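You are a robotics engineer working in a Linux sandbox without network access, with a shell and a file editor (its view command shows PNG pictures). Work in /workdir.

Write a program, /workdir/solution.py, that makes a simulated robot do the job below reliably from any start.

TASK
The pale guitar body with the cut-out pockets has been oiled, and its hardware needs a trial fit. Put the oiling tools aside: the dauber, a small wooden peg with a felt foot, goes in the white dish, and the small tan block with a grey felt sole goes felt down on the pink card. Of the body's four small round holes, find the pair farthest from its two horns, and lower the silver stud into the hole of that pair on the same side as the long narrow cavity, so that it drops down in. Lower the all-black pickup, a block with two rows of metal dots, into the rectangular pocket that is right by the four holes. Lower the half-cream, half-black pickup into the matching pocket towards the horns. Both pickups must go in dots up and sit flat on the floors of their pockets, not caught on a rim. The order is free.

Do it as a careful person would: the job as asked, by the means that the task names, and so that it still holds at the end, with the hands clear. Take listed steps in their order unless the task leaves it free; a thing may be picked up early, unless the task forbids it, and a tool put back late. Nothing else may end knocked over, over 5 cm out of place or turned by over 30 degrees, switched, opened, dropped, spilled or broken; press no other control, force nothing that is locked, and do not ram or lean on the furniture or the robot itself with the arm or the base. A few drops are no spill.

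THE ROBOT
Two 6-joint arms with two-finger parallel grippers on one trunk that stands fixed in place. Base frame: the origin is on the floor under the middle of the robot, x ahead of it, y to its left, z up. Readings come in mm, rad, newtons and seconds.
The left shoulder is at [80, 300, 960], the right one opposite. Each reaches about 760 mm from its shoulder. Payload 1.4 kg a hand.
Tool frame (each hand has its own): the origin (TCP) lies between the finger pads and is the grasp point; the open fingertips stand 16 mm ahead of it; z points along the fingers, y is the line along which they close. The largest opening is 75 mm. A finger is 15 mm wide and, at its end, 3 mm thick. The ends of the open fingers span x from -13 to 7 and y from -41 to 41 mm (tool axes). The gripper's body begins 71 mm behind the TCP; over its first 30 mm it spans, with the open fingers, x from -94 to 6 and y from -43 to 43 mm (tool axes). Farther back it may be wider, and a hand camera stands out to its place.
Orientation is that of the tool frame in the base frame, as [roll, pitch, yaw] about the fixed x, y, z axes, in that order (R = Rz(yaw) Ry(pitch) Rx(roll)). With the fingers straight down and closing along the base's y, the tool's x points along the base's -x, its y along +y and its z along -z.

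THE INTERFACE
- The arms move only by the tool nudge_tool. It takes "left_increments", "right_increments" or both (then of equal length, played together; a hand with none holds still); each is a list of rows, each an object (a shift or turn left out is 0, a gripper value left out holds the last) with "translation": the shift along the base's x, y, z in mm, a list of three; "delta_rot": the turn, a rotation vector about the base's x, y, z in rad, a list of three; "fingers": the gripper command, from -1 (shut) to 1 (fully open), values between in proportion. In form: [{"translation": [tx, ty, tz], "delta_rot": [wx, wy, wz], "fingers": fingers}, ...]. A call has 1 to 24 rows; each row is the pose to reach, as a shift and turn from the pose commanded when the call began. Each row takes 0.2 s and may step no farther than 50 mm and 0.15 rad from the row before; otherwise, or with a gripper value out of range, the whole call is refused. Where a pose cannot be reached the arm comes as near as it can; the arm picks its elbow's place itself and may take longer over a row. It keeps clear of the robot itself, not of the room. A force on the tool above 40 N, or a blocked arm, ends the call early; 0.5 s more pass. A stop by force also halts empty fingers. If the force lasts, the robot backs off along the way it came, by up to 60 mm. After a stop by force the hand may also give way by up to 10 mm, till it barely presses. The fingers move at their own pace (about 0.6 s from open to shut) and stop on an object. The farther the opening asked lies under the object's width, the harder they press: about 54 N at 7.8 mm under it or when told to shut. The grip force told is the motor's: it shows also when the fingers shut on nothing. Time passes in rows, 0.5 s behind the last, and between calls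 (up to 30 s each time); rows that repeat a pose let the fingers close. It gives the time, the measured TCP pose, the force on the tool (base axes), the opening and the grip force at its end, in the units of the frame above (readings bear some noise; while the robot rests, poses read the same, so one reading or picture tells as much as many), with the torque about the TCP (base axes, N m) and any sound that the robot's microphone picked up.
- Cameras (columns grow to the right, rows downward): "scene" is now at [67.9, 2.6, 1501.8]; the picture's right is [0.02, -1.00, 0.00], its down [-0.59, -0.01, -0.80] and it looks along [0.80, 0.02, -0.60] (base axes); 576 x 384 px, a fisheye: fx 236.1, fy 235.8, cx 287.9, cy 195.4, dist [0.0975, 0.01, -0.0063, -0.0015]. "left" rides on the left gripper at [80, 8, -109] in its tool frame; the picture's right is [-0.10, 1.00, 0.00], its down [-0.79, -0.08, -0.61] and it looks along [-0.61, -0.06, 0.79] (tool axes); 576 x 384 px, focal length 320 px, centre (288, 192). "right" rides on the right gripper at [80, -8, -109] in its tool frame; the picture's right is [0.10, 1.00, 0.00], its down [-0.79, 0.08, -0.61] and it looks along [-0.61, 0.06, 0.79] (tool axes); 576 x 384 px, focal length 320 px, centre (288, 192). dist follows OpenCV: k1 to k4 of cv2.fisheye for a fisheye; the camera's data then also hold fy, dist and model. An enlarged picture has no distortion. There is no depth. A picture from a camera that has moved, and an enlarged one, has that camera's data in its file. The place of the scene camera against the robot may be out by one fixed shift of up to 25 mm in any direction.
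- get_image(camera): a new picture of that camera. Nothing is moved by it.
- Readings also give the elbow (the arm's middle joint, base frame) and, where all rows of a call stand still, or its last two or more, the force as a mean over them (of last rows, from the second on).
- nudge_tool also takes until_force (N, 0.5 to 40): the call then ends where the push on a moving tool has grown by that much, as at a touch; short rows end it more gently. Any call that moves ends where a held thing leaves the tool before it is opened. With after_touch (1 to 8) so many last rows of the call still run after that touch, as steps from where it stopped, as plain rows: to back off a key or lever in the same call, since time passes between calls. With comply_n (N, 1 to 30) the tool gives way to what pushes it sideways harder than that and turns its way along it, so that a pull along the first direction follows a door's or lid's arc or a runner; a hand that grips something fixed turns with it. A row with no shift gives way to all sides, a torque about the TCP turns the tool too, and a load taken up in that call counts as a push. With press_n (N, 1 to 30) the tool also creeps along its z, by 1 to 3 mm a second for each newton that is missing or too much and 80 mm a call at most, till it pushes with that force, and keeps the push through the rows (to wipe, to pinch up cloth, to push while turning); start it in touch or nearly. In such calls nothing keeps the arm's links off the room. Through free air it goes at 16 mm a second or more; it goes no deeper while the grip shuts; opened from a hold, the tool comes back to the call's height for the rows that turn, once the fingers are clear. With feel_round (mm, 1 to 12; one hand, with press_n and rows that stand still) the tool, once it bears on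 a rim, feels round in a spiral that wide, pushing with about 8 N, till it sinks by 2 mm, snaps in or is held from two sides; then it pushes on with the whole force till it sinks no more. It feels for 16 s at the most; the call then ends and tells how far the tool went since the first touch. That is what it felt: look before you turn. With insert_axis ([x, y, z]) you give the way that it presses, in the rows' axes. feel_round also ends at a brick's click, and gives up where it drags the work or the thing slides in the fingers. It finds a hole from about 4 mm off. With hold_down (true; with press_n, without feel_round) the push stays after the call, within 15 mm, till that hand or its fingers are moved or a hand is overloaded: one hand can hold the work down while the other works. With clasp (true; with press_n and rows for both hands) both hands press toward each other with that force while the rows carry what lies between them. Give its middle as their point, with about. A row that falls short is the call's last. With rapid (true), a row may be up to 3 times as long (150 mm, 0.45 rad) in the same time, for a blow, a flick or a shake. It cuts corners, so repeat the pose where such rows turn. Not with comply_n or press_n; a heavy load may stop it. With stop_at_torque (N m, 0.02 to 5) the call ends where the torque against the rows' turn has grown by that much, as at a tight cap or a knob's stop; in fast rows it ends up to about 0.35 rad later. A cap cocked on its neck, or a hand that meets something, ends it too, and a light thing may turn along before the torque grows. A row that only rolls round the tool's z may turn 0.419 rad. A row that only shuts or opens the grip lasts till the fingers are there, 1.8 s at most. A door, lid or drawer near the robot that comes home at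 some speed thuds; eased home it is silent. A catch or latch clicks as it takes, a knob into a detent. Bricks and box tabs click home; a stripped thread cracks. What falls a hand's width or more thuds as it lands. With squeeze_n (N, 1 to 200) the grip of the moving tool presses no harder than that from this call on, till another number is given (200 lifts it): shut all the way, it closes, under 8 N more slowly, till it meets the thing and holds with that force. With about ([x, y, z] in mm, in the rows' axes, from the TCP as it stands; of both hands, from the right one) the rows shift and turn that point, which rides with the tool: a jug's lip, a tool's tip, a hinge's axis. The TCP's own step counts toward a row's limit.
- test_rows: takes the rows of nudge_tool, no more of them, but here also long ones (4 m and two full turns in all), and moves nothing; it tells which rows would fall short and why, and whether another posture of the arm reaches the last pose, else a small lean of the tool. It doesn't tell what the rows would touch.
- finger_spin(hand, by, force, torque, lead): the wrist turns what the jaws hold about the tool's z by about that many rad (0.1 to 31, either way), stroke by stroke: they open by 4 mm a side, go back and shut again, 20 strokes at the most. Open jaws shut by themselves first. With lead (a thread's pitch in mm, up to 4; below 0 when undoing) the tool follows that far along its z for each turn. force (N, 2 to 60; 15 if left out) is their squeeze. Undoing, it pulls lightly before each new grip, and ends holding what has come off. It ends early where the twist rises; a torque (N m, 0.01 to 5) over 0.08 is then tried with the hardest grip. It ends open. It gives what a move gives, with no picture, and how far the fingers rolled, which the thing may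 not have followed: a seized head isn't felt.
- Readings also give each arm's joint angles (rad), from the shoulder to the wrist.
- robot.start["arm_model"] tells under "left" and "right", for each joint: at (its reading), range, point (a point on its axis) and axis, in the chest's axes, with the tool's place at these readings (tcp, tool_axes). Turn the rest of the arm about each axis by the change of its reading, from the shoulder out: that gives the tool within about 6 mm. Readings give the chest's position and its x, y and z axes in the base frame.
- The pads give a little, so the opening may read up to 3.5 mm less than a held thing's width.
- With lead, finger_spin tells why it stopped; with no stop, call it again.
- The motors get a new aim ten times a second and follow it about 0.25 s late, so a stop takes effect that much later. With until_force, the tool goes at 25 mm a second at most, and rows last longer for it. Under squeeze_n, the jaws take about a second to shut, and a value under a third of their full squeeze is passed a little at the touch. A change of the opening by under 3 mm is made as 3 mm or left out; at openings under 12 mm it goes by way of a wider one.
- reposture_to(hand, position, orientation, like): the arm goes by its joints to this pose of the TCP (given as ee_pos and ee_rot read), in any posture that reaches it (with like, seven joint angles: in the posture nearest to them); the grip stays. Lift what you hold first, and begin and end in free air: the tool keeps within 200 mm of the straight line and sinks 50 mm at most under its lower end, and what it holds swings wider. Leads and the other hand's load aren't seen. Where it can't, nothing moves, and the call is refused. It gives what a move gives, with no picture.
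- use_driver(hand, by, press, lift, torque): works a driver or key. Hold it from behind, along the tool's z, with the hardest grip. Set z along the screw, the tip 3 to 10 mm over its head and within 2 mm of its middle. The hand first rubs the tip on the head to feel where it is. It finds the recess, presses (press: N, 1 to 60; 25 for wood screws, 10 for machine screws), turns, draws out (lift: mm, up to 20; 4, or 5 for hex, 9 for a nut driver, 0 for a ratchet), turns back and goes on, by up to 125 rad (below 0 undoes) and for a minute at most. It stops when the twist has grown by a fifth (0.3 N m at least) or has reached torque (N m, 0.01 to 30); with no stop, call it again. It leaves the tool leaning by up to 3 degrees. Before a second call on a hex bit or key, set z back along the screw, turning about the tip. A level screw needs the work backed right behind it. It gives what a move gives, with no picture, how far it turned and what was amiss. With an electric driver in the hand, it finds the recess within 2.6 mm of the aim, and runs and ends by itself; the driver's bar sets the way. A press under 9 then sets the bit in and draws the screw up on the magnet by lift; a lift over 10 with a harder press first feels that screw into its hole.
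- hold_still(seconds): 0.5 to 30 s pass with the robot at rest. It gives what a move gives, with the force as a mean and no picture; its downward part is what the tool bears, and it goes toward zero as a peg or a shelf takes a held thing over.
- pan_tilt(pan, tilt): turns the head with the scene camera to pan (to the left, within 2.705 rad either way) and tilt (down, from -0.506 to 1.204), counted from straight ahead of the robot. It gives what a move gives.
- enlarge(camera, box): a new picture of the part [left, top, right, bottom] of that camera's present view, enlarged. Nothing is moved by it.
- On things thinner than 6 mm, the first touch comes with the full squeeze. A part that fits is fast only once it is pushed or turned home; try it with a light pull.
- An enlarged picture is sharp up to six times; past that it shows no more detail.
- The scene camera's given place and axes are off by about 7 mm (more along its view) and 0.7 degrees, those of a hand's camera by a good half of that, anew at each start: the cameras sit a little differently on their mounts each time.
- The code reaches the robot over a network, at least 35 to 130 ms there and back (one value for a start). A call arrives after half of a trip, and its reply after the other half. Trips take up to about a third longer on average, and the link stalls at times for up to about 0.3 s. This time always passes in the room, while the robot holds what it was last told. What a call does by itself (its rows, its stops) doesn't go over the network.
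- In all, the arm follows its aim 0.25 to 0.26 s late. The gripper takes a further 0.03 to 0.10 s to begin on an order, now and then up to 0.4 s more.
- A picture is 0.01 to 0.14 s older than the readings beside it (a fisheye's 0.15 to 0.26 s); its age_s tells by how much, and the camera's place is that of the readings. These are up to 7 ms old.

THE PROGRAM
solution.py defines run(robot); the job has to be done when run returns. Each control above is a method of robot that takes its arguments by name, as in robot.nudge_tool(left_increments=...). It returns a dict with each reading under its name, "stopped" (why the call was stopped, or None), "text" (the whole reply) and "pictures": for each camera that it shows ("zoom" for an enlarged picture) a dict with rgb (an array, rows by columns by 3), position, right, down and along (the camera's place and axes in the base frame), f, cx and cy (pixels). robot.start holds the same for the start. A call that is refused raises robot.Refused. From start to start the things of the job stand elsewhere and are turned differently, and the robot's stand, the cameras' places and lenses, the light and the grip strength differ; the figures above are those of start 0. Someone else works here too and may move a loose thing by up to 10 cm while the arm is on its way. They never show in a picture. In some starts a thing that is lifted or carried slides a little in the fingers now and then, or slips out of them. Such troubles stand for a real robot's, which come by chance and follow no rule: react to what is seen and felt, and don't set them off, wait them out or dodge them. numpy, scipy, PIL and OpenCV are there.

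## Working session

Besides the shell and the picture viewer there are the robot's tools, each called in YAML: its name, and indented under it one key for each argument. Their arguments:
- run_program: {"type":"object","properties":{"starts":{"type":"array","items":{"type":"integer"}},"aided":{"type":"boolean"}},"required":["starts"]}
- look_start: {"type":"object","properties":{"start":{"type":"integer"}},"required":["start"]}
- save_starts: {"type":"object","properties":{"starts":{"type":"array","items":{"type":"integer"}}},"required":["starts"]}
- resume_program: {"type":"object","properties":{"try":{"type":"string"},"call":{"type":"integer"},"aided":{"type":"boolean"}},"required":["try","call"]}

Start 0 reads:
time_s: 0.0
left_ee_pos: [397.4, 300.3, 886.3]
left_ee_rot: [-3.135, 0.002, 3.142]
left_contact_force: [0.6, -0.6, 0.0]
left_moment: [-0.02, -0.01, 0.01]
left_finger_gap: 74.9
left_gripper_force: 0.0
left_joint angles: [-0.003, 0.464, 0.0, 1.625, 1.049, 1.564, -0.003]
left_elbow: [198.1, 299.9, 1195.9]
right_ee_pos: [397.4, -302.5, 885.3]
right_ee_rot: [-3.135, 0.001, -3.14]
right_contact_force: [-0.4, -0.4, 0.1]
right_moment: [-0.01, 0.03, -0.04]
right_finger_gap: 74.9
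right_gripper_force: 0.0
right_joint angles: [-0.003, 0.466, 0.0, 1.627, 1.047, 1.578, -0.005]
right_elbow: [199.0, -300.0, 1196.2]
chest position: [-0.0, 0.1, 960.0]
chest axes: [[1.0, 0.0, 0.0], [0.0, 1.0, 0.0], [0.0, 0.0, 1.0]]
head pan, tilt: [0.023, 0.637]
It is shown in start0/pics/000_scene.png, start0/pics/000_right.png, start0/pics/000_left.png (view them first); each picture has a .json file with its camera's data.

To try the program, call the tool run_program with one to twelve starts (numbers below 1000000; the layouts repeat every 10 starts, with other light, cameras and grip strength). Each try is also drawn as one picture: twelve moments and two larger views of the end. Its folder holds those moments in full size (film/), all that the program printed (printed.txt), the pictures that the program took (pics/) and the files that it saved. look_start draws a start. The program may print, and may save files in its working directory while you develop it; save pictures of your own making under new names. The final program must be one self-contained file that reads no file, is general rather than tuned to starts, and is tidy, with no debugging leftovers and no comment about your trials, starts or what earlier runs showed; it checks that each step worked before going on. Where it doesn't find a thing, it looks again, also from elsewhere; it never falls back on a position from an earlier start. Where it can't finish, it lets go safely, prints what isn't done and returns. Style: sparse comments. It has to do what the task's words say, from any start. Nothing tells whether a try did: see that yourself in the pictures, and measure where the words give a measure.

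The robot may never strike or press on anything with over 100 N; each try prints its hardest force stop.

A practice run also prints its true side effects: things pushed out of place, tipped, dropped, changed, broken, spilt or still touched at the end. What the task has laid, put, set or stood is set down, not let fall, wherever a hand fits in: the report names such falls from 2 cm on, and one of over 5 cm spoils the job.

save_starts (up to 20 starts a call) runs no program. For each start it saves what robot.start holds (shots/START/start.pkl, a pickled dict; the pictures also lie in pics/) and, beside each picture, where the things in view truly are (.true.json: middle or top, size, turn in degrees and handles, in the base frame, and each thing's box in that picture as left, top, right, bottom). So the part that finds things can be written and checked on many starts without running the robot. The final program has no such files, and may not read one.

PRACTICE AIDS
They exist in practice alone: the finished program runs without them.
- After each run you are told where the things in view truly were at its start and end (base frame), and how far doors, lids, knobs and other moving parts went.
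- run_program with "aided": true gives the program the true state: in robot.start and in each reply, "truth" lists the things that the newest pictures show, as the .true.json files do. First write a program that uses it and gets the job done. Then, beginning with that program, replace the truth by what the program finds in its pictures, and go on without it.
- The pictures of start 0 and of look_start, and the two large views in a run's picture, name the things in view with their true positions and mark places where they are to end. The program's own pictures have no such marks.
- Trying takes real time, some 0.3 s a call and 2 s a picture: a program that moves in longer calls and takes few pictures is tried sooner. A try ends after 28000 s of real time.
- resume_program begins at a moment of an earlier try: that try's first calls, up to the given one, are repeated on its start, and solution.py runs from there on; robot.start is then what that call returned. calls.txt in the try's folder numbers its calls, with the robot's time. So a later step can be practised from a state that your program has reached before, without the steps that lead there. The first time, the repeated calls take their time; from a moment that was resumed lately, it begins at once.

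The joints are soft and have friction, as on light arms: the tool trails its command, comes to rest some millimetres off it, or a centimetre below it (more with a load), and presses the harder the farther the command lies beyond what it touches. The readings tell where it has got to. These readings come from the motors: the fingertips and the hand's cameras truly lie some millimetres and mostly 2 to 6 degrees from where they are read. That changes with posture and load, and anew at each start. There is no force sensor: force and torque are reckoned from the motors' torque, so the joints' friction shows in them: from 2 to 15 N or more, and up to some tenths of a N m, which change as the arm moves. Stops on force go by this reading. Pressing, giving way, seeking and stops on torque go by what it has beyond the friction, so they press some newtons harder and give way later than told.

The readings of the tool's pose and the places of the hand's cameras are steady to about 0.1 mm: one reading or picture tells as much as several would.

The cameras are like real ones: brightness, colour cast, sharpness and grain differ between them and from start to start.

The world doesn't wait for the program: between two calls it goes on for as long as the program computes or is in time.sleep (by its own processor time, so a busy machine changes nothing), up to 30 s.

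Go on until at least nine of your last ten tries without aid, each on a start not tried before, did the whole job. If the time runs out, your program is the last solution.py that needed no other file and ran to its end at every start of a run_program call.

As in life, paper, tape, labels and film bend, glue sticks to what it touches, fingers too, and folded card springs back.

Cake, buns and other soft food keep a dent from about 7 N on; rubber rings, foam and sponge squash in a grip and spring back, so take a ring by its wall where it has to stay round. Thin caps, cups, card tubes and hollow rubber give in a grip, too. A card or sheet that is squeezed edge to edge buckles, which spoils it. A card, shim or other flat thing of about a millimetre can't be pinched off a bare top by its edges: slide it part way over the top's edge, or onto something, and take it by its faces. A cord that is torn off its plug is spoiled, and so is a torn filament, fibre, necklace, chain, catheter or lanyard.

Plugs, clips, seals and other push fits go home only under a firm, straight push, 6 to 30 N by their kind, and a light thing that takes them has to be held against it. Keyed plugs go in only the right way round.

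```bash
cd /workdir; ls -laR . | head -50; cat start0/pics/*.json; python3 -c "import cv2, numpy, scipy; print(cv2.__version__, numpy.__version__, scipy.__version__)"; nproc; free -g
```

```text
.:
total 16
drwxr-xr-x  4 agent agent 4096 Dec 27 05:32 .
drwxr-xr-x 22 root  root  4096 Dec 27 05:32 ..
drwxr-xr-x  2 agent agent 4096 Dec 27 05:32 pics
drwxr-xr-x  3 agent agent 4096 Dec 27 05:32 start0

./pics:
total 8
drwxr-xr-x 2 agent agent 4096 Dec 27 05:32 .
drwxr-xr-x 4 agent agent 4096 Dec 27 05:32 ..

./start0:
total 12
drwxr-xr-x 3 agent agent 4096 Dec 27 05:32 .
drwxr-xr-x 4 agent agent 4096 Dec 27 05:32 ..
drwxr-xr-x 2 agent agent 4096 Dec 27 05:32 pics

./start0/pics:
total 856
drwxr-xr-x 2 agent agent   4096 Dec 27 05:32 .
drwxr-xr-x 3 agent agent   4096 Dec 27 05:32 ..
-rw-r--r-- 1 agent agent    197 Jan  1  1970 000_left.json
-rw-r--r-- 1 agent agent 247079 Jan  1  1970 000_left.png
-rw-r--r-- 1 agent agent    193 Jan  1  1970 000_right.json
-rw-r--r-- 1 agent agent 228724 Jan  1  1970 000_right.png
-rw-r--r-- 1 agent agent    267 Jan  1  1970 000_scene.json
-rw-r--r-- 1 agent agent 376698 Jan  1  1970 000_scene.png
{"position": [318.0, 309.1, 995.4], "right": [0.0978, 0.9951, -0.0079], "down": [0.7856, -0.0723, 0.6146], "along": [0.6111, -0.0663, -0.7888], "f": 320.5, "cx": 288.0, "cy": 192.0, "age_s": 0.117}{"position": [317.0, -310.1, 994.5], "right": [-0.0995, 0.995, -0.0089], "down": [0.7856, 0.0841, 0.613], "along": [0.6106, 0.0541, -0.79], "f": 320.5, "cx": 288.0, "cy": 192.0, "age_s": 0.116}{"position": [67.9, 2.6, 1501.8], "right": [0.0226, -0.9997, 0.0], "down": [-0.595, -0.0134, -0.8036], "along": [0.8034, 0.0182, -0.5951], "f": 236.1, "cx": 287.9, "cy": 195.4, "fy": 235.8, "dist": [0.0975, 0.01, -0.0063, -0.0015], "model": "fisheye", "age_s": 0.174}4.12.0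 2.3.5 1.16.1
2
               total        used        free      shared  buff/cache   available
Mem:               3           0           3           0           0           3
Swap:              0           0           0
```

View /workdir/start0/pics/000_scene.png

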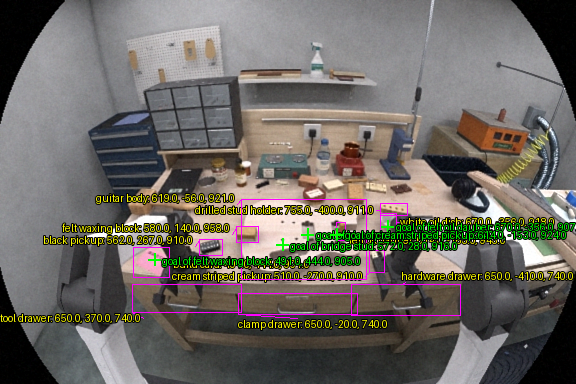

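View /workdir/start0/pics/000_right.png

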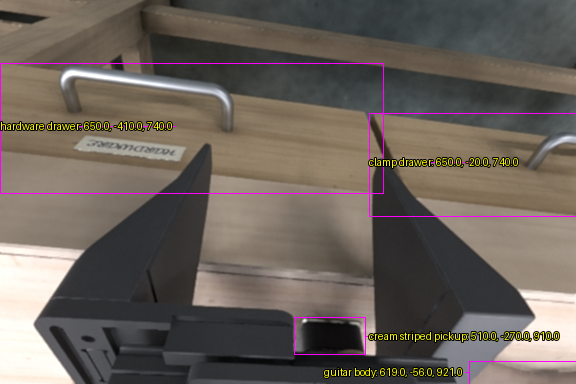

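View /workdir/start0/pics/000_left.png

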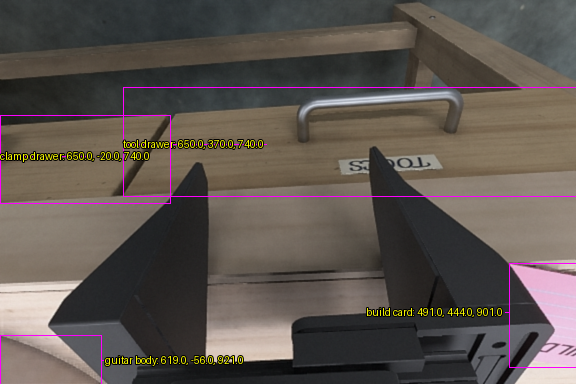

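save_starts:
  starts: [0,1,2,3,4,5,6,7,8,9,10,11,12,13,14,15,16,17,18,19]

```text
shots/0: start.pkl, pics/000_scene.true.json, pics/000_right.true.json, pics/000_left.true.json
shots/1: start.pkl, pics/000_scene.true.json, pics/000_right.true.json, pics/000_left.true.json
shots/2: start.pkl, pics/000_scene.true.json, pics/000_right.true.json, pics/000_left.true.json
shots/3: start.pkl, pics/000_scene.true.json, pics/000_right.true.json, pics/000_left.true.json
shots/4: start.pkl, pics/000_scene.true.json, pics/000_right.true.json, pics/000_left.true.json
shots/5: start.pkl, pics/000_scene.true.json, pics/000_right.true.json, pics/000_left.true.json
shots/6: start.pkl, pics/000_scene.true.json, pics/000_right.true.json, pics/000_left.true.json
shots/7: start.pkl, pics/000_scene.true.json, pics/000_right.true.json, pics/000_left.true.json
shots/8: start.pkl, pics/000_scene.true.json, pics/000_right.true.json, pics/000_left.true.json
shots/9: start.pkl, pics/000_scene.true.json, pics/000_right.true.json, pics/000_left.true.json
shots/10: start.pkl, pics/000_scene.true.json, pics/000_right.true.json, pics/000_left.true.json
shots/11: start.pkl, pics/000_scene.true.json, pics/000_right.true.json, pics/000_left.true.json
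shots/12: start.pkl, pics/000_scene.true.json, pics/000_right.true.json, pics/000_left.true.json
shots/13: start.pkl, pics/000_scene.true.json, pics/000_right.true.json, pics/000_left.true.json
shots/14: start.pkl, pics/000_scene.true.json, pics/000_right.true.json, pics/000_left.true.json
shots/15: start.pkl, pics/000_scene.true.json, pics/000_right.true.json, pics/000_left.true.json
shots/16: start.pkl, pics/000_scene.true.json, pics/000_right.true.json, pics/000_left.true.json
shots/17: start.pkl, pics/000_scene.true.json, pics/000_right.true.json, pics/000_left.true.json
shots/18: start.pkl, pics/000_scene.true.json, pics/000_right.true.json, pics/000_left.true.json
shots/19: start.pkl, pics/000_scene.true.json, pics/000_right.true.json, pics/000_left.true.json
```

```bash
cd /workdir; ls -R shots/0; cat shots/0/pics/000_scene.true.json; python3 -c "
import pickle,numpy as np
d=pickle.load(open('shots/0/start.pkl','rb'))
for k,v in d.items():
    if k=='pictures':
        for c,p in v.items():
            print(c,{a:(b if a!='rgb' else b.shape) for a,b in p.items()})
    else: print(k,repr(v))
"
```

```text
shots/0:
pics
start.pkl

shots/0/pics:
000_left.json
000_left.png
000_left.true.json
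000_right.json
000_right.png
000_right.true.json
000_scene.json
000_scene.png
000_scene.true.json
{"time_s": 0.0, "things": [{"name": "lower tailpiece hole", "top": [572.0, 28.0, 916.0], "size": [10.0, 10.0], "yaw": -15.0}, {"name": "felt oil dauber", "centre": [614.0, -163.0, 943.0], "size": [28.0, 27.0, 64.0], "yaw": -90.0, "tilt": 0, "foot_top_z": [911.0, 975.0], "box": [336, 222, 345, 240]}, {"name": "white oil dish", "centre": [670.0, -356.0, 918.0], "size": [74.0, 72.0, 37.0], "yaw": 178.0, "tilt": 0, "foot_top_z": [900.0, 937.0], "box": [380, 213, 396, 232]}, {"name": "felt waxing block", "centre": [580.0, 140.0, 958.0], "size": [60.0, 40.0, 32.0], "yaw": -90.0, "tilt": 0, "foot_top_z": [942.0, 974.0], "box": [236, 226, 258, 242]}, {"name": "build card", "centre": [491.0, 444.0, 901.0], "size": [127.0, 76.0, 2.0], "yaw": -108.0, "tilt": 0, "foot_top_z": [900.0, 902.0], "box": [133, 247, 169, 277]}, {"name": "black pickup", "centre": [562.0, 267.0, 910.0], "size": [34.0, 67.0, 20.0], "yaw": 22.0, "tilt": 0, "foot_top_z": [900.0, 919.0], "box": [199, 239, 222, 255]}, {"name": "bridge pickup pocket", "top": [613.0, -55.0, 924.0], "size": [38.0, 72.0], "yaw": -90.0}, {"name": "cream striped pickup", "centre": [510.0, -270.0, 910.0], "size": [34.0, 67.0, 20.0], "yaw": -90.0, "tilt": 0, "foot_top_z": [900.0, 919.0], "box": [369, 250, 384, 272]}, {"name": "neck pickup pocket", "top": [614.0, -153.0, 924.0], "size": [38.0, 72.0], "yaw": -90.0}, {"name": "tool drawer", "centre": [650.0, 370.0, 740.0], "handles": [[418.0, 370.0, 755.0]], "moves": "slides", "axis": [-1.0, 0.0, 0.0], "now": 0.0, "shut_open": [0.0, 360.0], "box": [132, 284, 241, 312]}, {"name": "hardware drawer", "centre": [650.0, -410.0, 740.0], "handles": [[418.0, -410.0, 755.0]], "moves": "slides", "axis":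 [-1.0, 0.0, 0.0], "now": 0.0, "shut_open": [0.0, 360.0], "box": [351, 284, 460, 315]}, {"name": "drilled stud holder", "centre": [755.0, -400.0, 911.0], "size": [104.0, 34.0, 22.0], "yaw": -108.0, "tilt": 0, "foot_top_z": [900.0, 922.0], "box": [380, 203, 407, 215]}, {"name": "guitar body", "centre": [619.0, -56.0, 921.0], "size": [435.0, 330.0, 42.0], "yaw": -90.0, "tilt": 0, "foot_top_z": [900.0, 942.0], "box": [241, 199, 366, 279]}, {"name": "clamp drawer", "centre": [650.0, -20.0, 740.0], "handles": [[418.0, -20.0, 755.0]], "moves": "slides", "axis": [-1.0, 0.0, 0.0], "now": 0.0, "shut_open": [0.0, 360.0], "box": [238, 293, 357, 314]}]}stopped None
text 'time_s: 0.0\nleft_ee_pos: [397.4, 300.3, 886.3]\nleft_ee_rot: [-3.135, 0.002, 3.142]\nleft_contact_force: [0.6, -0.6, 0.0]\nleft_moment: [-0.02, -0.01, 0.01]\nleft_finger_gap: 74.9\nleft_gripper_force: 0.0\nleft_joint angles: [-0.003, 0.464, 0.0, 1.625, 1.049, 1.564, -0.003]\nleft_elbow: [198.1, 299.9, 1195.9]\nright_ee_pos: [397.4, -302.5, 885.3]\nright_ee_rot: [-3.135, 0.001, -3.14]\nright_contact_force: [-0.4, -0.4, 0.1]\nright_moment: [-0.01, 0.03, -0.04]\nright_finger_gap: 74.9\nright_gripper_force: 0.0\nright_joint angles: [-0.003, 0.466, 0.0, 1.627, 1.047, 1.578, -0.005]\nright_elbow: [199.0, -300.0, 1196.2]\nchest position: [-0.0, 0.1, 960.0]\nchest axes: [[1.0, 0.0, 0.0], [0.0, 1.0, 0.0], [0.0, 0.0, 1.0]]\nhead pan, tilt: [0.023, 0.637]'
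time_s 0.0
left_ee_pos [397.4, 300.3, 886.3]
left_ee_rot [-3.135, 0.002, 3.142]
left_contact_force [0.6, -0.6, 0.0]
left_moment [-0.02, -0.01, 0.01]
left_finger_gap 74.9
left_gripper_force 0.0
left_joint angles [-0.003, 0.464, 0.0, 1.625, 1.049, 1.564, -0.003]
left_elbow [198.1, 299.9, 1195.9]
right_ee_pos [397.4, -302.5, 885.3]
right_ee_rot [-3.135, 0.001, -3.14]
right_contact_force [-0.4, -0.4, 0.1]
right_moment [-0.01, 0.03, -0.04]
right_finger_gap 74.9
right_gripper_force 0.0
right_joint angles [-0.003, 0.466, 0.0, 1.627, 1.047, 1.578, -0.005]
right_elbow [199.0, -300.0, 1196.2]
chest position [-0.0, 0.1, 960.0]
chest axes [[1.0, 0.0, 0.0], [0.0, 1.0, 0.0], [0.0, 0.0, 1.0]]
head pan, tilt [0.023, 0.637]
scene {'position': array([  67.9,    2.6, 1501.8]), 'right': array([ 0.0226, -0.9997,  0.    ]), 'down': array([-0.595 , -0.0134, -0.8036]), 'along': array([ 0.8034,  0.0182, -0.5951]), 'f': 236.1, 'cx': 287.9, 'cy': 195.4, 'fy': 235.8, 'dist': array([ 0.0975,  0.01  , -0.0063, -0.0015]), 'model': 'fisheye', 'age_s': 0.174, 'rgb': (384, 576, 3)}
right {'position': array([ 317. , -310.1,  994.5]), 'right': array([-0.0995,  0.995 , -0.0089]), 'down': array([0.7856, 0.0841, 0.613 ]), 'along': array([ 0.6106,  0.0541, -0.79  ]), 'f': 320.5, 'cx': 288.0, 'cy': 192.0, 'age_s': 0.116, 'rgb': (384, 576, 3)}
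left {'position': array([318. , 309.1, 995.4]), 'right': array([ 0.0978,  0.9951, -0.0079]), 'down': array([ 0.7856, -0.0723,  0.6146]), 'along': array([ 0.6111, -0.0663, -0.7888]), 'f': 320.5, 'cx': 288.0, 'cy': 192.0, 'age_s': 0.117, 'rgb': (384, 576, 3)}
arm_model {'left': {'at': [-0.00349, 0.46461, 0.0, 1.62508, 1.04929, 1.56469, -0.00436], 'range': [[-2.58309, 3.01942], [-1.53589, 2.05949], [0.0, 0.0], [0.03491, 3.05433], [-1.53589, 1.53589], [0.03491, 3.10669], [-2.05949, 2.05949]], 'point': [[60.0, 300.0, -40.9], [80.0, 300.0, 0.0], [80.0, 300.0, 0.0], [198.3, 300.5, 236.0], [440.8, 301.3, 166.6], [480.5, 301.5, 92.7], [441.1, 301.1, 57.3]], 'axis': [[0.0, 0.0, -1.0], [-0.0035, 1.0, 0.0], [0.0, 0.0, 0.0], [-0.0035, 1.0, 0.0], [-0.0035, 1.0, 0.0], [1.0, 0.0035, 0.0024], [-0.0024, 0.0062, 1.0]], 'slides': [False, False, False, False, False, False, False], 'tcp': [397.4, 300.3, -73.8], 'tool_axes': [[-1.0, 0.0008, -0.0024], [0.0008, 1.0, -0.0062], [0.0024, -0.0062, -1.0]]}, 'right': {'at': [-0.00367, 0.46565, 0.0, 1.62734, 1.0465, 1.57778, -0.00506], 'range': [[-2.58309, 3.01942], [-1.53589, 2.05949], [0.0, 0.0], [0.03491, 3.05433], [-1.53589, 1.53589], [0.03491, 3.10669], [-2.05949, 2.05949]], 'point': [[60.0, -300.0, -40.9], [80.0, -300.0, 0.0], [80.0, -300.0, 0.0], [198.6, -300.5, 235.9], [440.8, -301.4, 165.7], [480.5, -301.6, 91.7], [441.0, -301.7, 56.4]], 'axis': [[0.0, 0.0, 1.0], [0.0037, 1.0, 0.0], [0.0, 0.0, 0.0], [0.0037, 1.0, 0.0], [0.0037, 1.0, 0.0], [-1.0, 0.0037, -0.0019], [0.0019, -0.0069, -1.0]], 'slides': [False, False, False, False, False, False, False], 'tcp': [397.3, -302.6, -74.7], 'tool_axes': [[-1.0, -0.0014, -0.0019], [-0.0013, 1.0, -0.0069], [0.0019, -0.0069, -1.0]]}}
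```

```bash
cd /workdir; python3 -c "
import json,pickle
for s in range(20):
    d=json.load(open(f'shots/{s}/pics/000_scene.true.json'))
    st=pickle.load(open(f'shots/{s}/start.pkl','rb'))
    print('---',s, st['left_ee_pos'],st['right_ee_pos'],st['pictures']['scene']['position'], st['head pan, tilt'], st['chest position'])
    for t in d['things']:
        if 'drawer' in t['name']: continue
        print('  ',t['name'],t.get('centre',t.get('top')),t.get('size'),t.get('yaw'),t.get('foot_top_z'))
" | head -150
python3 -c "
import cv2,pickle,numpy as np
ims=[]
for s in range(10):
    st=pickle.load(open(f'/workdir/shots/{s}/start.pkl','rb'))
    im=st['pictures']['scene']['rgb'][150:310,110:470,::-1]
    ims.append(cv2.resize(im,None,fx=2.5,fy=2.5,interpolation=cv2.INTER_CUBIC))
cv2.imwrite('/workdir/m0.png',np.vstack([np.hstack(ims[i:i+2]) for i in range(0,6,2)]))
cv2.imwrite('/workdir/m1.png',np.vstack([np.hstack(ims[i:i+2]) for i in range(6,10,2)]))
"
```

```text
--- 0 [397.4, 300.3, 886.3] [397.4, -302.5, 885.3] [  67.9    2.6 1501.8] [0.023, 0.637] [-0.0, 0.1, 960.0]
   lower tailpiece hole [572.0, 28.0, 916.0] [10.0, 10.0] -15.0 None
   felt oil dauber [614.0, -163.0, 943.0] [28.0, 27.0, 64.0] -90.0 [911.0, 975.0]
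   white oil dish [670.0, -356.0, 918.0] [74.0, 72.0, 37.0] 178.0 [900.0, 937.0]
   felt waxing block [580.0, 140.0, 958.0] [60.0, 40.0, 32.0] -90.0 [942.0, 974.0]
   build card [491.0, 444.0, 901.0] [127.0, 76.0, 2.0] -108.0 [900.0, 902.0]
   black pickup [562.0, 267.0, 910.0] [34.0, 67.0, 20.0] 22.0 [900.0, 919.0]
   bridge pickup pocket [613.0, -55.0, 924.0] [38.0, 72.0] -90.0 None
   cream striped pickup [510.0, -270.0, 910.0] [34.0, 67.0, 20.0] -90.0 [900.0, 919.0]
   neck pickup pocket [614.0, -153.0, 924.0] [38.0, 72.0] -90.0 None
   drilled stud holder [755.0, -400.0, 911.0] [104.0, 34.0, 22.0] -108.0 [900.0, 922.0]
   guitar body [619.0, -56.0, 921.0] [435.0, 330.0, 42.0] -90.0 [900.0, 942.0]
--- 1 [302.0, 300.7, 892.0] [307.2, -301.3, 884.3] [  60.8   29.  1495.4] [0.265, 0.695] [-0.1, -0.1, 959.9]
   bridge stud [550.0, -250.0, 918.0] [13.0, 13.0, 36.0] -90.0 [900.0, 937.0]
   lower tailpiece hole [522.0, 28.0, 916.0] [10.0, 10.0] -15.0 None
   felt oil dauber [564.0, -163.0, 943.0] [28.0, 27.0, 64.0] -90.0 [911.0, 975.0]
   felt waxing block [530.0, 140.0, 958.0] [60.0, 40.0, 32.0] -90.0 [942.0, 974.0]
   build card [460.0, 447.0, 901.0] [127.0, 76.0, 2.0] 138.0 [900.0, 902.0]
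   black pickup [567.0, 328.0, 910.0] [34.0, 67.0, 20.0] -121.0 [900.0, 919.0]
   bridge pickup pocket [563.0, -55.0, 924.0] [38.0, 72.0] -90.0 None
   cream striped pickup [460.0, -270.0, 910.0] [34.0, 67.0, 20.0] -90.0 [900.0, 919.0]
   neck pickup pocket [564.0, -153.0, 924.0] [38.0, 72.0] -90.0 None
   guitar body [569.0, -56.0, 921.0] [435.0, 330.0, 42.0] -90.0 [900.0, 942.0]
   drilled stud holder [705.0, -400.0, 911.0] [104.0, 34.0, 22.0] -108.0 [900.0, 922.0]
--- 2 [308.9, 302.6, 885.8] [306.6, -300.4, 884.5] [  42.8   10.1 1466.7] [0.113, 0.979] [0.1, 0.2, 960.1]
   bridge stud [550.0, -250.0, 918.0] [13.0, 13.0, 36.0] -90.0 [900.0, 937.0]
   lower tailpiece hole [522.0, 28.0, 916.0] [10.0, 10.0] -15.0 None
   felt oil dauber [564.0, -163.0, 943.0] [28.0, 27.0, 64.0] -90.0 [911.0, 975.0]
   felt waxing block [530.0, 140.0, 958.0] [60.0, 40.0, 32.0] -90.0 [942.0, 974.0]
   black pickup [474.0, 311.0, 910.0] [34.0, 67.0, 20.0] -49.0 [900.0, 919.0]
   bridge pickup pocket [563.0, -55.0, 924.0] [38.0, 72.0] -90.0 None
   cream striped pickup [460.0, -270.0, 910.0] [34.0, 67.0, 20.0] -90.0 [900.0, 919.0]
   neck pickup pocket [564.0, -153.0, 924.0] [38.0, 72.0] -90.0 None
   guitar body [569.0, -56.0, 921.0] [435.0, 330.0, 42.0] -90.0 [900.0, 942.0]
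   drilled stud holder [705.0, -400.0, 911.0] [104.0, 34.0, 22.0] -108.0 [900.0, 922.0]
--- 3 [398.8, 299.6, 886.7] [396.5, -297.8, 885.6] [  55.1  -10.  1481.1] [-0.099, 0.829] [-0.0, -0.0, 960.0]
   lower tailpiece hole [572.0, 78.0, 916.0] [10.0, 10.0] -15.0 None
   felt oil dauber [614.0, -113.0, 943.0] [28.0, 27.0, 64.0] -90.0 [911.0, 975.0]
   white oil dish [636.0, -332.0, 918.0] [74.0, 72.0, 37.0] 49.0 [900.0, 937.0]
   felt waxing block [580.0, 190.0, 958.0] [60.0, 40.0, 32.0] -90.0 [942.0, 974.0]
   build card [488.0, 367.0, 901.0] [127.0, 76.0, 2.0] -72.0 [900.0, 902.0]
   bridge pickup pocket [613.0, -5.0, 924.0] [38.0, 72.0] -90.0 None
   cream striped pickup [510.0, -220.0, 910.0] [34.0, 67.0, 20.0] -90.0 [900.0, 919.0]
   neck pickup pocket [614.0, -103.0, 924.0] [38.0, 72.0] -90.0 None
   guitar body [619.0, -6.0, 921.0] [435.0, 330.0, 42.0] -90.0 [900.0, 942.0]
   drilled stud holder [755.0, -350.0, 911.0] [104.0, 34.0, 22.0] -108.0 [900.0, 922.0]
--- 4 [393.5, 300.3, 892.3] [398.5, -300.1, 886.0] [  46.1   30.7 1475.3] [0.321, 0.888] [-0.0, -0.0, 960.0]
   bridge stud [600.0, -200.0, 918.0] [13.0, 13.0, 36.0] -90.0 [900.0, 937.0]
   lower tailpiece hole [572.0, 78.0, 916.0] [10.0, 10.0] -15.0 None
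   felt oil dauber [614.0, -113.0, 943.0] [28.0, 27.0, 64.0] -90.0 [911.0, 975.0]
   felt waxing block [580.0, 190.0, 958.0] [60.0, 40.0, 32.0] -90.0 [942.0, 974.0]
   build card [502.0, 415.0, 901.0] [127.0, 76.0, 2.0] 172.0 [900.0, 902.0]
   black pickup [593.0, 260.0, 910.0] [34.0, 67.0, 20.0] 95.0 [900.0, 919.0]
   bridge pickup pocket [613.0, -5.0, 924.0] [38.0, 72.0] -90.0 None
   cream striped pickup [510.0, -220.0, 910.0] [34.0, 67.0, 20.0] -90.0 [900.0, 919.0]
   neck pickup pocket [614.0, -103.0, 924.0] [38.0, 72.0] -90.0 None
   guitar body [619.0, -6.0, 921.0] [435.0, 330.0, 42.0] -90.0 [900.0, 942.0]
   drilled stud holder [755.0, -350.0, 911.0] [104.0, 34.0, 22.0] -108.0 [900.0, 922.0]
--- 5 [303.3, 299.9, 886.8] [307.0, -299.9, 884.9] [  48.7  -12.8 1473.4] [-0.134, 0.908] [-0.1, -0.1, 960.0]
   lower tailpiece hole [522.0, 28.0, 916.0] [10.0, 10.0] -15.0 None
   felt oil dauber [564.0, -163.0, 943.0] [28.0, 27.0, 64.0] -90.0 [911.0, 975.0]
   white oil dish [591.0, -431.0, 918.0] [74.0, 72.0, 37.0] -80.0 [900.0, 937.0]
   felt waxing block [530.0, 140.0, 958.0] [60.0, 40.0, 32.0] -90.0 [942.0, 974.0]
   build card [439.0, 428.0, 901.0] [127.0, 76.0, 2.0] 177.0 [900.0, 902.0]
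   black pickup [468.0, 315.0, 910.0] [34.0, 67.0, 20.0] 127.0 [900.0, 919.0]
   bridge pickup pocket [563.0, -55.0, 924.0] [38.0, 72.0] -90.0 None
   cream striped pickup [460.0, -270.0, 910.0] [34.0, 67.0, 20.0] -90.0 [900.0, 919.0]
   neck pickup pocket [564.0, -153.0, 924.0] [38.0, 72.0] -90.0 None
   guitar body [569.0, -56.0, 921.0] [435.0, 330.0, 42.0] -90.0 [900.0, 942.0]
   drilled stud holder [705.0, -400.0, 911.0] [104.0, 34.0, 22.0] -108.0 [900.0, 922.0]
--- 6 [397.1, 300.3, 886.8] [399.1, -302.6, 885.8] [  65.5  -39.5 1512.4] [-0.34, 0.546] [-0.1, 0.0, 959.7]
   lower tailpiece hole [572.0, -22.0, 916.0] [10.0, 10.0] -15.0 None
   felt oil dauber [614.0, -213.0, 943.0] [28.0, 27.0, 64.0] -90.0 [911.0, 975.0]
   felt waxing block [580.0, 90.0, 958.0] [60.0, 40.0, 32.0] -90.0 [942.0, 974.0]
   build card [633.0, 349.0, 901.0] [127.0, 76.0, 2.0] 88.0 [900.0, 902.0]
   black pickup [686.0, 230.0, 910.0] [34.0, 67.0, 20.0] -19.0 [900.0, 919.0]
   bridge pickup pocket [613.0, -105.0, 924.0] [38.0, 72.0] -90.0 None
   neck pickup pocket [614.0, -203.0, 924.0] [38.0, 72.0] -90.0 None
   guitar body [619.0, -106.0, 921.0] [435.0, 330.0, 42.0] -90.0 [900.0, 942.0]
   drilled stud holder [755.0, -450.0, 911.0] [104.0, 34.0, 22.0] -108.0 [900.0, 922.0]
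   wooden mallet [762.0, 455.0, 930.0] [307.0, 115.0, 61.0] 88.0 [900.0, 961.0]
--- 7 [302.1, 300.4, 886.8] [303.1, -299.7, 884.2] [  20.4   14.1 1449.3] [0.209, 1.201] [0.2, -0.0, 960.0]
   bridge stud [550.0, -250.0, 918.0] [13.0, 13.0, 36.0] -90.0 [900.0, 937.0]
   lower tailpiece hole [522.0, 28.0, 916.0] [10.0, 10.0] -15.0 None
   felt oil dauber [564.0, -163.0, 943.0] [28.0, 27.0, 64.0] -90.0 [911.0, 975.0]
   white oil dish [497.0, -395.0, 918.0] [74.0, 72.0, 37.0] -118.0 [900.0, 937.0]
   felt waxing block [530.0, 140.0, 958.0] [60.0, 40.0, 32.0] -90.0 [942.0, 974.0]
   build card [482.0, 449.0, 901.0] [127.0, 76.0, 2.0] 67.0 [900.0, 902.0]
   black pickup [612.0, 243.0, 910.0] [34.0, 67.0, 20.0] 103.0 [900.0, 919.0]
   bridge pickup pocket [563.0, -55.0, 924.0] [38.0, 72.0] -90.0 None
   cream striped pickup [460.0, -270.0, 910.0] [34.0, 67.0, 20.0] -90.0 [900.0, 919.0]
   neck pickup pocket [564.0, -153.0, 924.0] [38.0, 72.0] -90.0 None
   guitar body [569.0, -56.0, 921.0] [435.0, 330.0, 42.0] -90.0 [900.0, 942.0]
   drilled stud holder [705.0, -400.0, 911.0] [104.0, 34.0, 22.0] -108.0 [900.0, 922.0]
--- 8 [308.8, 300.5, 885.8] [306.6, -300.5, 884.6] [  72.5   10.9 1514.7] [0.093, 0.527] [-0.0, 0.0, 960.1]
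   bridge stud [550.0, -200.0, 918.0] [13.0, 13.0, 36.0] -90.0 [900.0, 937.0]
   lower tailpiece hole [522.0, 78.0, 916.0] [10.0, 10.0] -15.0 None
   felt oil dauber [564.0, -113.0, 943.0] [28.0, 27.0, 64.0] -90.0 [911.0, 975.0]
   white oil dish [584.0, -450.0, 918.0] [74.0, 72.0, 37.0] 3.0 [900.0, 937.0]
   felt waxing block [530.0, 190.0, 958.0] [60.0, 40.0, 32.0] -90.0 [942.0, 974.0]
   build card [447.0, 302.0, 901.0] [127.0, 76.0, 2.0] 76.0 [900.0, 902.0]
   black pickup [559.0, 351.0, 910.0] [34.0, 67.0, 20.0] 31.0 [900.0, 919.0]
   bridge pickup pocket [563.0, -5.0, 924.0] [38.0, 72.0] -90.0 None
   cream striped pickup [460.0, -220.0, 910.0] [34.0, 67.0, 20.0] -90.0 [900.0, 919.0]
   neck pickup pocket [564.0, -103.0, 924.0] [38.0, 72.0] -90.0 None
   guitar body [569.0, -6.0, 921.0] [435.0, 330.0, 42.0] -90.0 [900.0, 942.0]
   drilled stud holder [705.0, -350.0, 911.0] [104.0, 34.0, 22.0] -108.0 [900.0, 922.0]
--- 9 [305.1, 300.4, 885.4] [306.4, -302.7, 884.4] [  45.9   -4.  1469.3] [-0.044, 0.949] [0.0, -0.1, 959.9]
   lower tailpiece hole [522.0, 28.0, 916.0] [10.0, 10.0] -15.0 None
   felt oil dauber [564.0, -163.0, 943.0] [28.0, 27.0, 64.0] -90.0 [911.0, 975.0]
   white oil dish [547.0, -370.0, 918.0] [74.0, 72.0, 37.0] -52.0 [900.0, 937.0]
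   felt waxing block [530.0, 140.0, 958.0] [60.0, 40.0, 32.0] -90.0 [942.0, 974.0]
   build card [447.0, 485.0, 901.0] [127.0, 76.0, 2.0] -134.0 [900.0, 902.0]
   black pickup [469.0, 287.0, 910.0] [34.0, 67.0, 20.0] -159.0 [900.0, 919.0]
   bridge pickup pocket [563.0, -55.0, 924.0] [38.0, 72.0] -90.0 None
   cream striped pickup [460.0, -270.0, 910.0] [34.0, 67.0, 20.0] -90.0 [900.0, 919.0]
   neck pickup pocket [564.0, -153.0, 924.0] [38.0, 72.0] -90.0 None
   guitar body [569.0, -56.0, 921.0] [435.0, 330.0, 42.0] -90.0 [900.0, 942.0]
   drilled stud holder [705.0, -400.0, 911.0] [104.0, 34.0, 22.0] -108.0 [900.0, 922.0]
--- 10 [397.4, 301.2, 886.2] [397.3, -302.5, 885.3] [  44.1   29.4 1472.5] [0.316, 0.916] [-0.1, 0.1, 960.1]
   bridge stud [600.0, -250.0, 918.0] [13.0, 13.0, 36.0] -90.0 [900.0, 937.0]
   lower tailpiece hole [572.0, 28.0, 916.0] [10.0, 10.0] -15.0 None
   felt oil dauber [614.0, -163.0, 943.0] [28.0, 27.0, 64.0] -90.0 [911.0, 975.0]
   white oil dish [670.0, -356.0, 918.0] [74.0, 72.0, 37.0] 178.0 [900.0, 937.0]
   felt waxing block [580.0, 140.0, 958.0] [60.0, 40.0, 32.0] -90.0 [942.0, 974.0]
   build card [491.0, 444.0, 901.0] [127.0, 76.0, 2.0] -108.0 [900.0, 902.0]
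   black pickup [562.0, 267.0, 910.0] [34.0, 67.0, 20.0] 22.0 [900.0, 919.0]
   bridge pickup pocket [613.0, -55.0, 924.0] [38.0, 72.0] -90.0 None
   cream striped pickup [510.0, -270.0, 910.0] [34.0, 67.0, 20.0] -90.0 [900.0, 919.0]
   neck pickup pocket [614.0, -153.0, 924.0] [38.0, 72.0] -90.0 None
   drilled stud holder [755.0, -400.0, 911.0] [104.0, 34.0, 22.0] -108.0 [900.0, 922.0]
   guitar body [619.0, -56.0, 921.0] [435.0, 330.0, 42.0] -90.0 [900.0, 942.0]
--- 11 [302.0, 297.7, 891.8] [307.1, -301.3, 884.4] [  57.6   -4.7 1484.1] [-0.045, 0.799] [0.1, -0.0, 960.1]
   lower tailpiece hole [522.0, 28.0, 916.0] [10.0, 10.0] -15.0 None
   felt oil dauber [564.0, -163.0, 943.0] [28.0, 27.0, 64.0] -90.0 [911.0, 975.0]
   felt waxing block [530.0, 140.0, 958.0] [60.0, 40.0, 32.0] -90.0 [942.0, 974.0]
   build card [460.0, 447.0, 901.0] [127.0, 76.0, 2.0] 138.0 [900.0, 902.0]
   black pickup [567.0, 328.0, 910.0] [34.0, 67.0, 20.0] -121.0 [900.0, 919.0]
   bridge pickup pocket [563.0, -55.0, 924.0] [38.0, 72.0] -90.0 None
   cream striped pickup [460.0, -270.0, 910.0] [34.0, 67.0, 20.0] -90.0 [900.0, 919.0]
   neck pickup pocket [564.0, -153.0, 924.0] [38.0, 72.0] -90.0 None
   guitar body [569.0, -56.0, 921.0] [435.0, 330.0, 42.0] -90.0 [900.0, 942.0]
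   drilled stud holder [705.0, -400.0, 911.0] [104.0, 34.0, 22.0] -108.0 [900.0, 922.0]
--- 12 [308.9, 300.3, 885.6] [306.3, -302.8, 884.6] [  72.4   21.8 1518.8] [0.183, 0.492] [-0.2, 0.1, 960.1]
   bridge stud [550.0, -250.0, 918.0] [13.0, 13.0, 36.0] -90.0 [900.0, 937.0]
   lower tailpiece hole [522.0, 28.0, 916.0] [10.0, 10.0] -15.0 None
   felt oil dauber [564.0, -163.0, 943.0] [28.0, 27.0, 64.0] -90.0 [911.0, 975.0]
   felt waxing block [530.0, 140.0, 958.0] [60.0, 40.0, 32.0] -90.0 [942.0, 974.0]
   build card [542.0, 436.0, 901.0] [127.0, 76.0, 2.0] -59.0 [900.0, 902.0]
   black pickup [474.0, 311.0, 910.0] [34.0, 67.0, 20.0] -49.0 [900.0, 919.0]Exception ignored on flushing sys.stdout:
BrokenPipeError: [Errno 32] Broken pipe
```

View /workdir/m0.png

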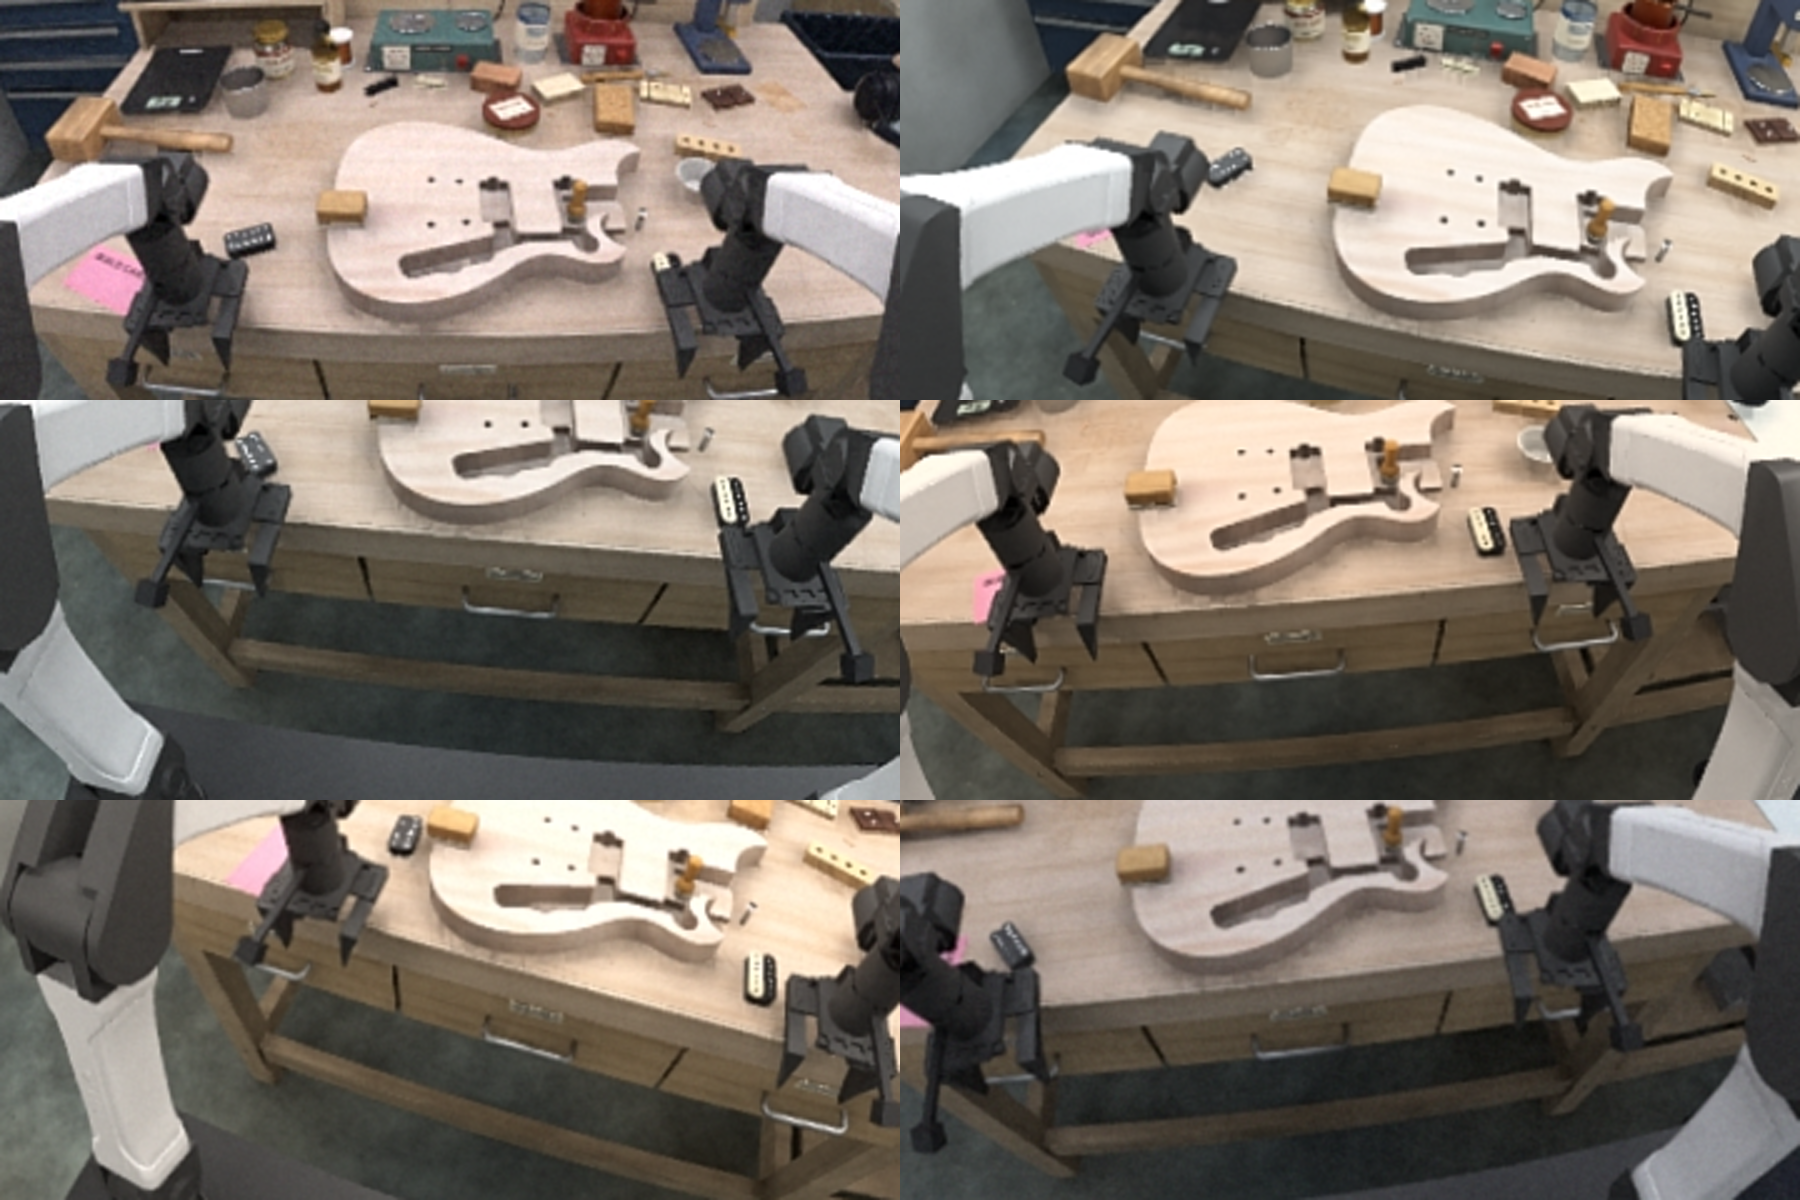

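View /workdir/m1.png

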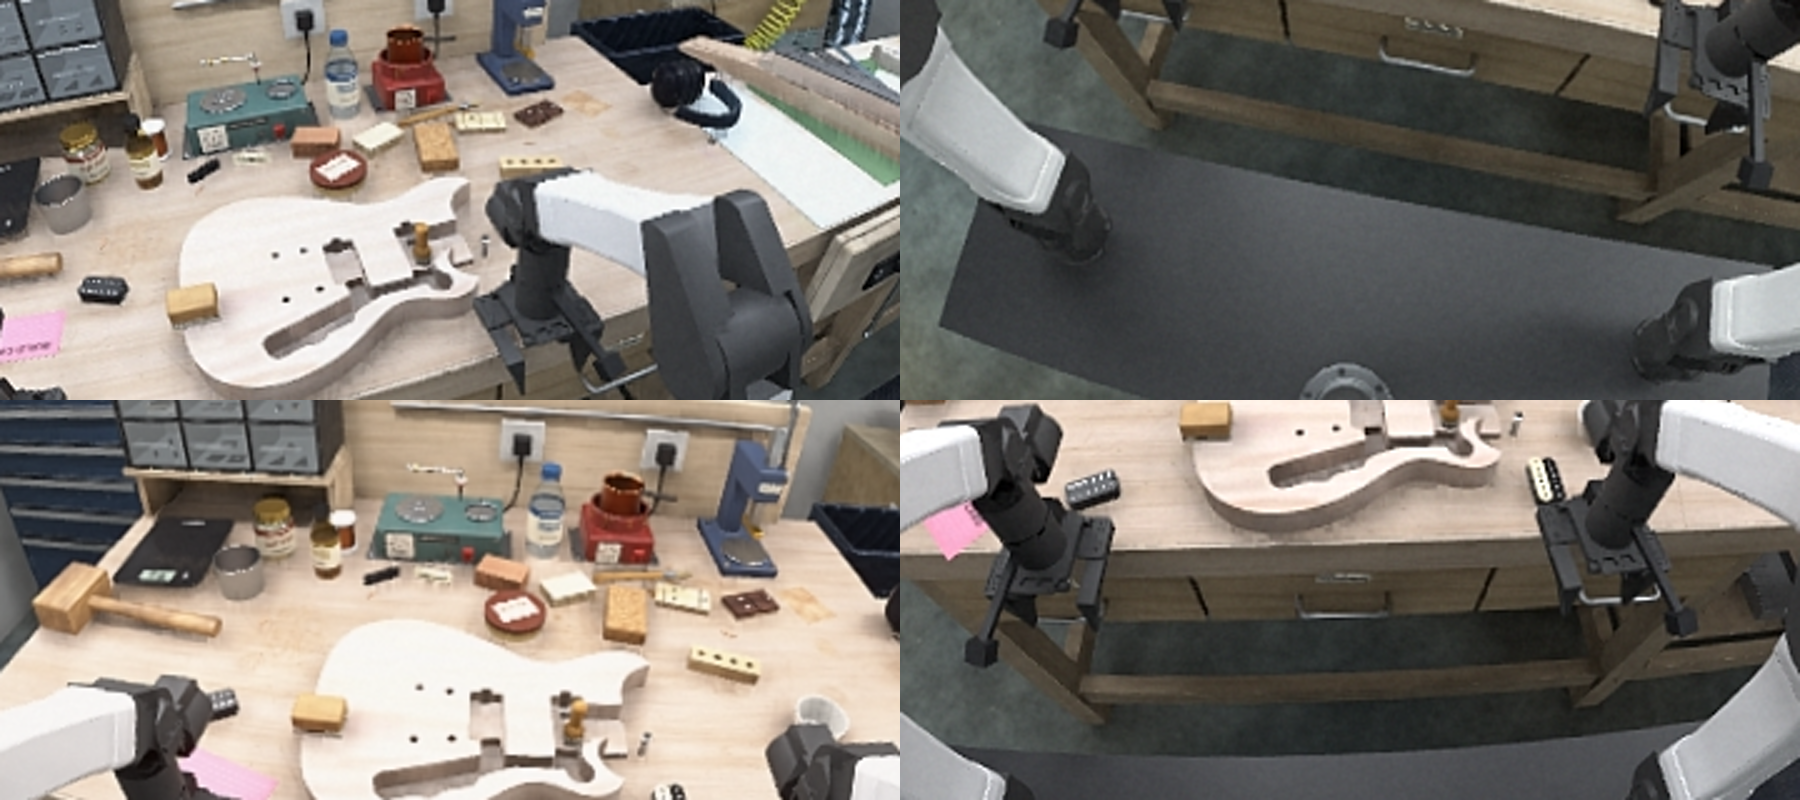

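```bash
cd /workdir; cat > solution.py <<'EOF'
import numpy as np, pickle, os, time
from scipy.spatial.transform import Rotation as Rot

def run(robot):
    print(os.getcwd(), os.listdir('.'), os.path.exists('/workdir/shots'))
    print([a for a in dir(robot) if not a.startswith('_')])
    log=[]
    def rec(r):
        log.append(r); return r
    rows=lambda s:[{"translation":[-20*i/8,s*120*i/8,200*i/8]} for i in range(1,9)]
    r=rec(robot.nudge_tool(left_increments=[{"translation":[0,0,30*i]} for i in range(1,5)],right_increments=[{"translation":[0,0,30*i]} for i in range(1,5)]))
    print(r['text']); print(r.keys(), r['pictures'].keys())
    r=rec(robot.nudge_tool(left_increments=[{"translation":[-25*i,40*i,5*i]} for i in range(1,8)],right_increments=[{"translation":[-25*i,-40*i,5*i]} for i in range(1,8)]))
    print(r['text'])
    r=rec(robot.pan_tilt(pan=0.0,tilt=0.85))
    print(r['text'], r['pictures'].keys())
    r=rec(robot.get_image(camera='scene'))
    print(r['text'], r.keys())
    for box in ([144,96,432,288],[216,140,360,236],[290,150,386,214],[210,150,306,214],[120,150,264,246],[320,150,464,246]):
        r=rec(robot.enlarge(camera='scene',box=box))
        print(r['text'],{k:(v if k!='rgb' else v.shape) for k,v in r['pictures']['zoom'].items()})
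    r=robot.test_rows(right_increments=[{"translation":[350,600,0]}])
    print(r)
    pickle.dump(log,open('log.pkl','wb'))
EOF
```

```text
(no output)
```

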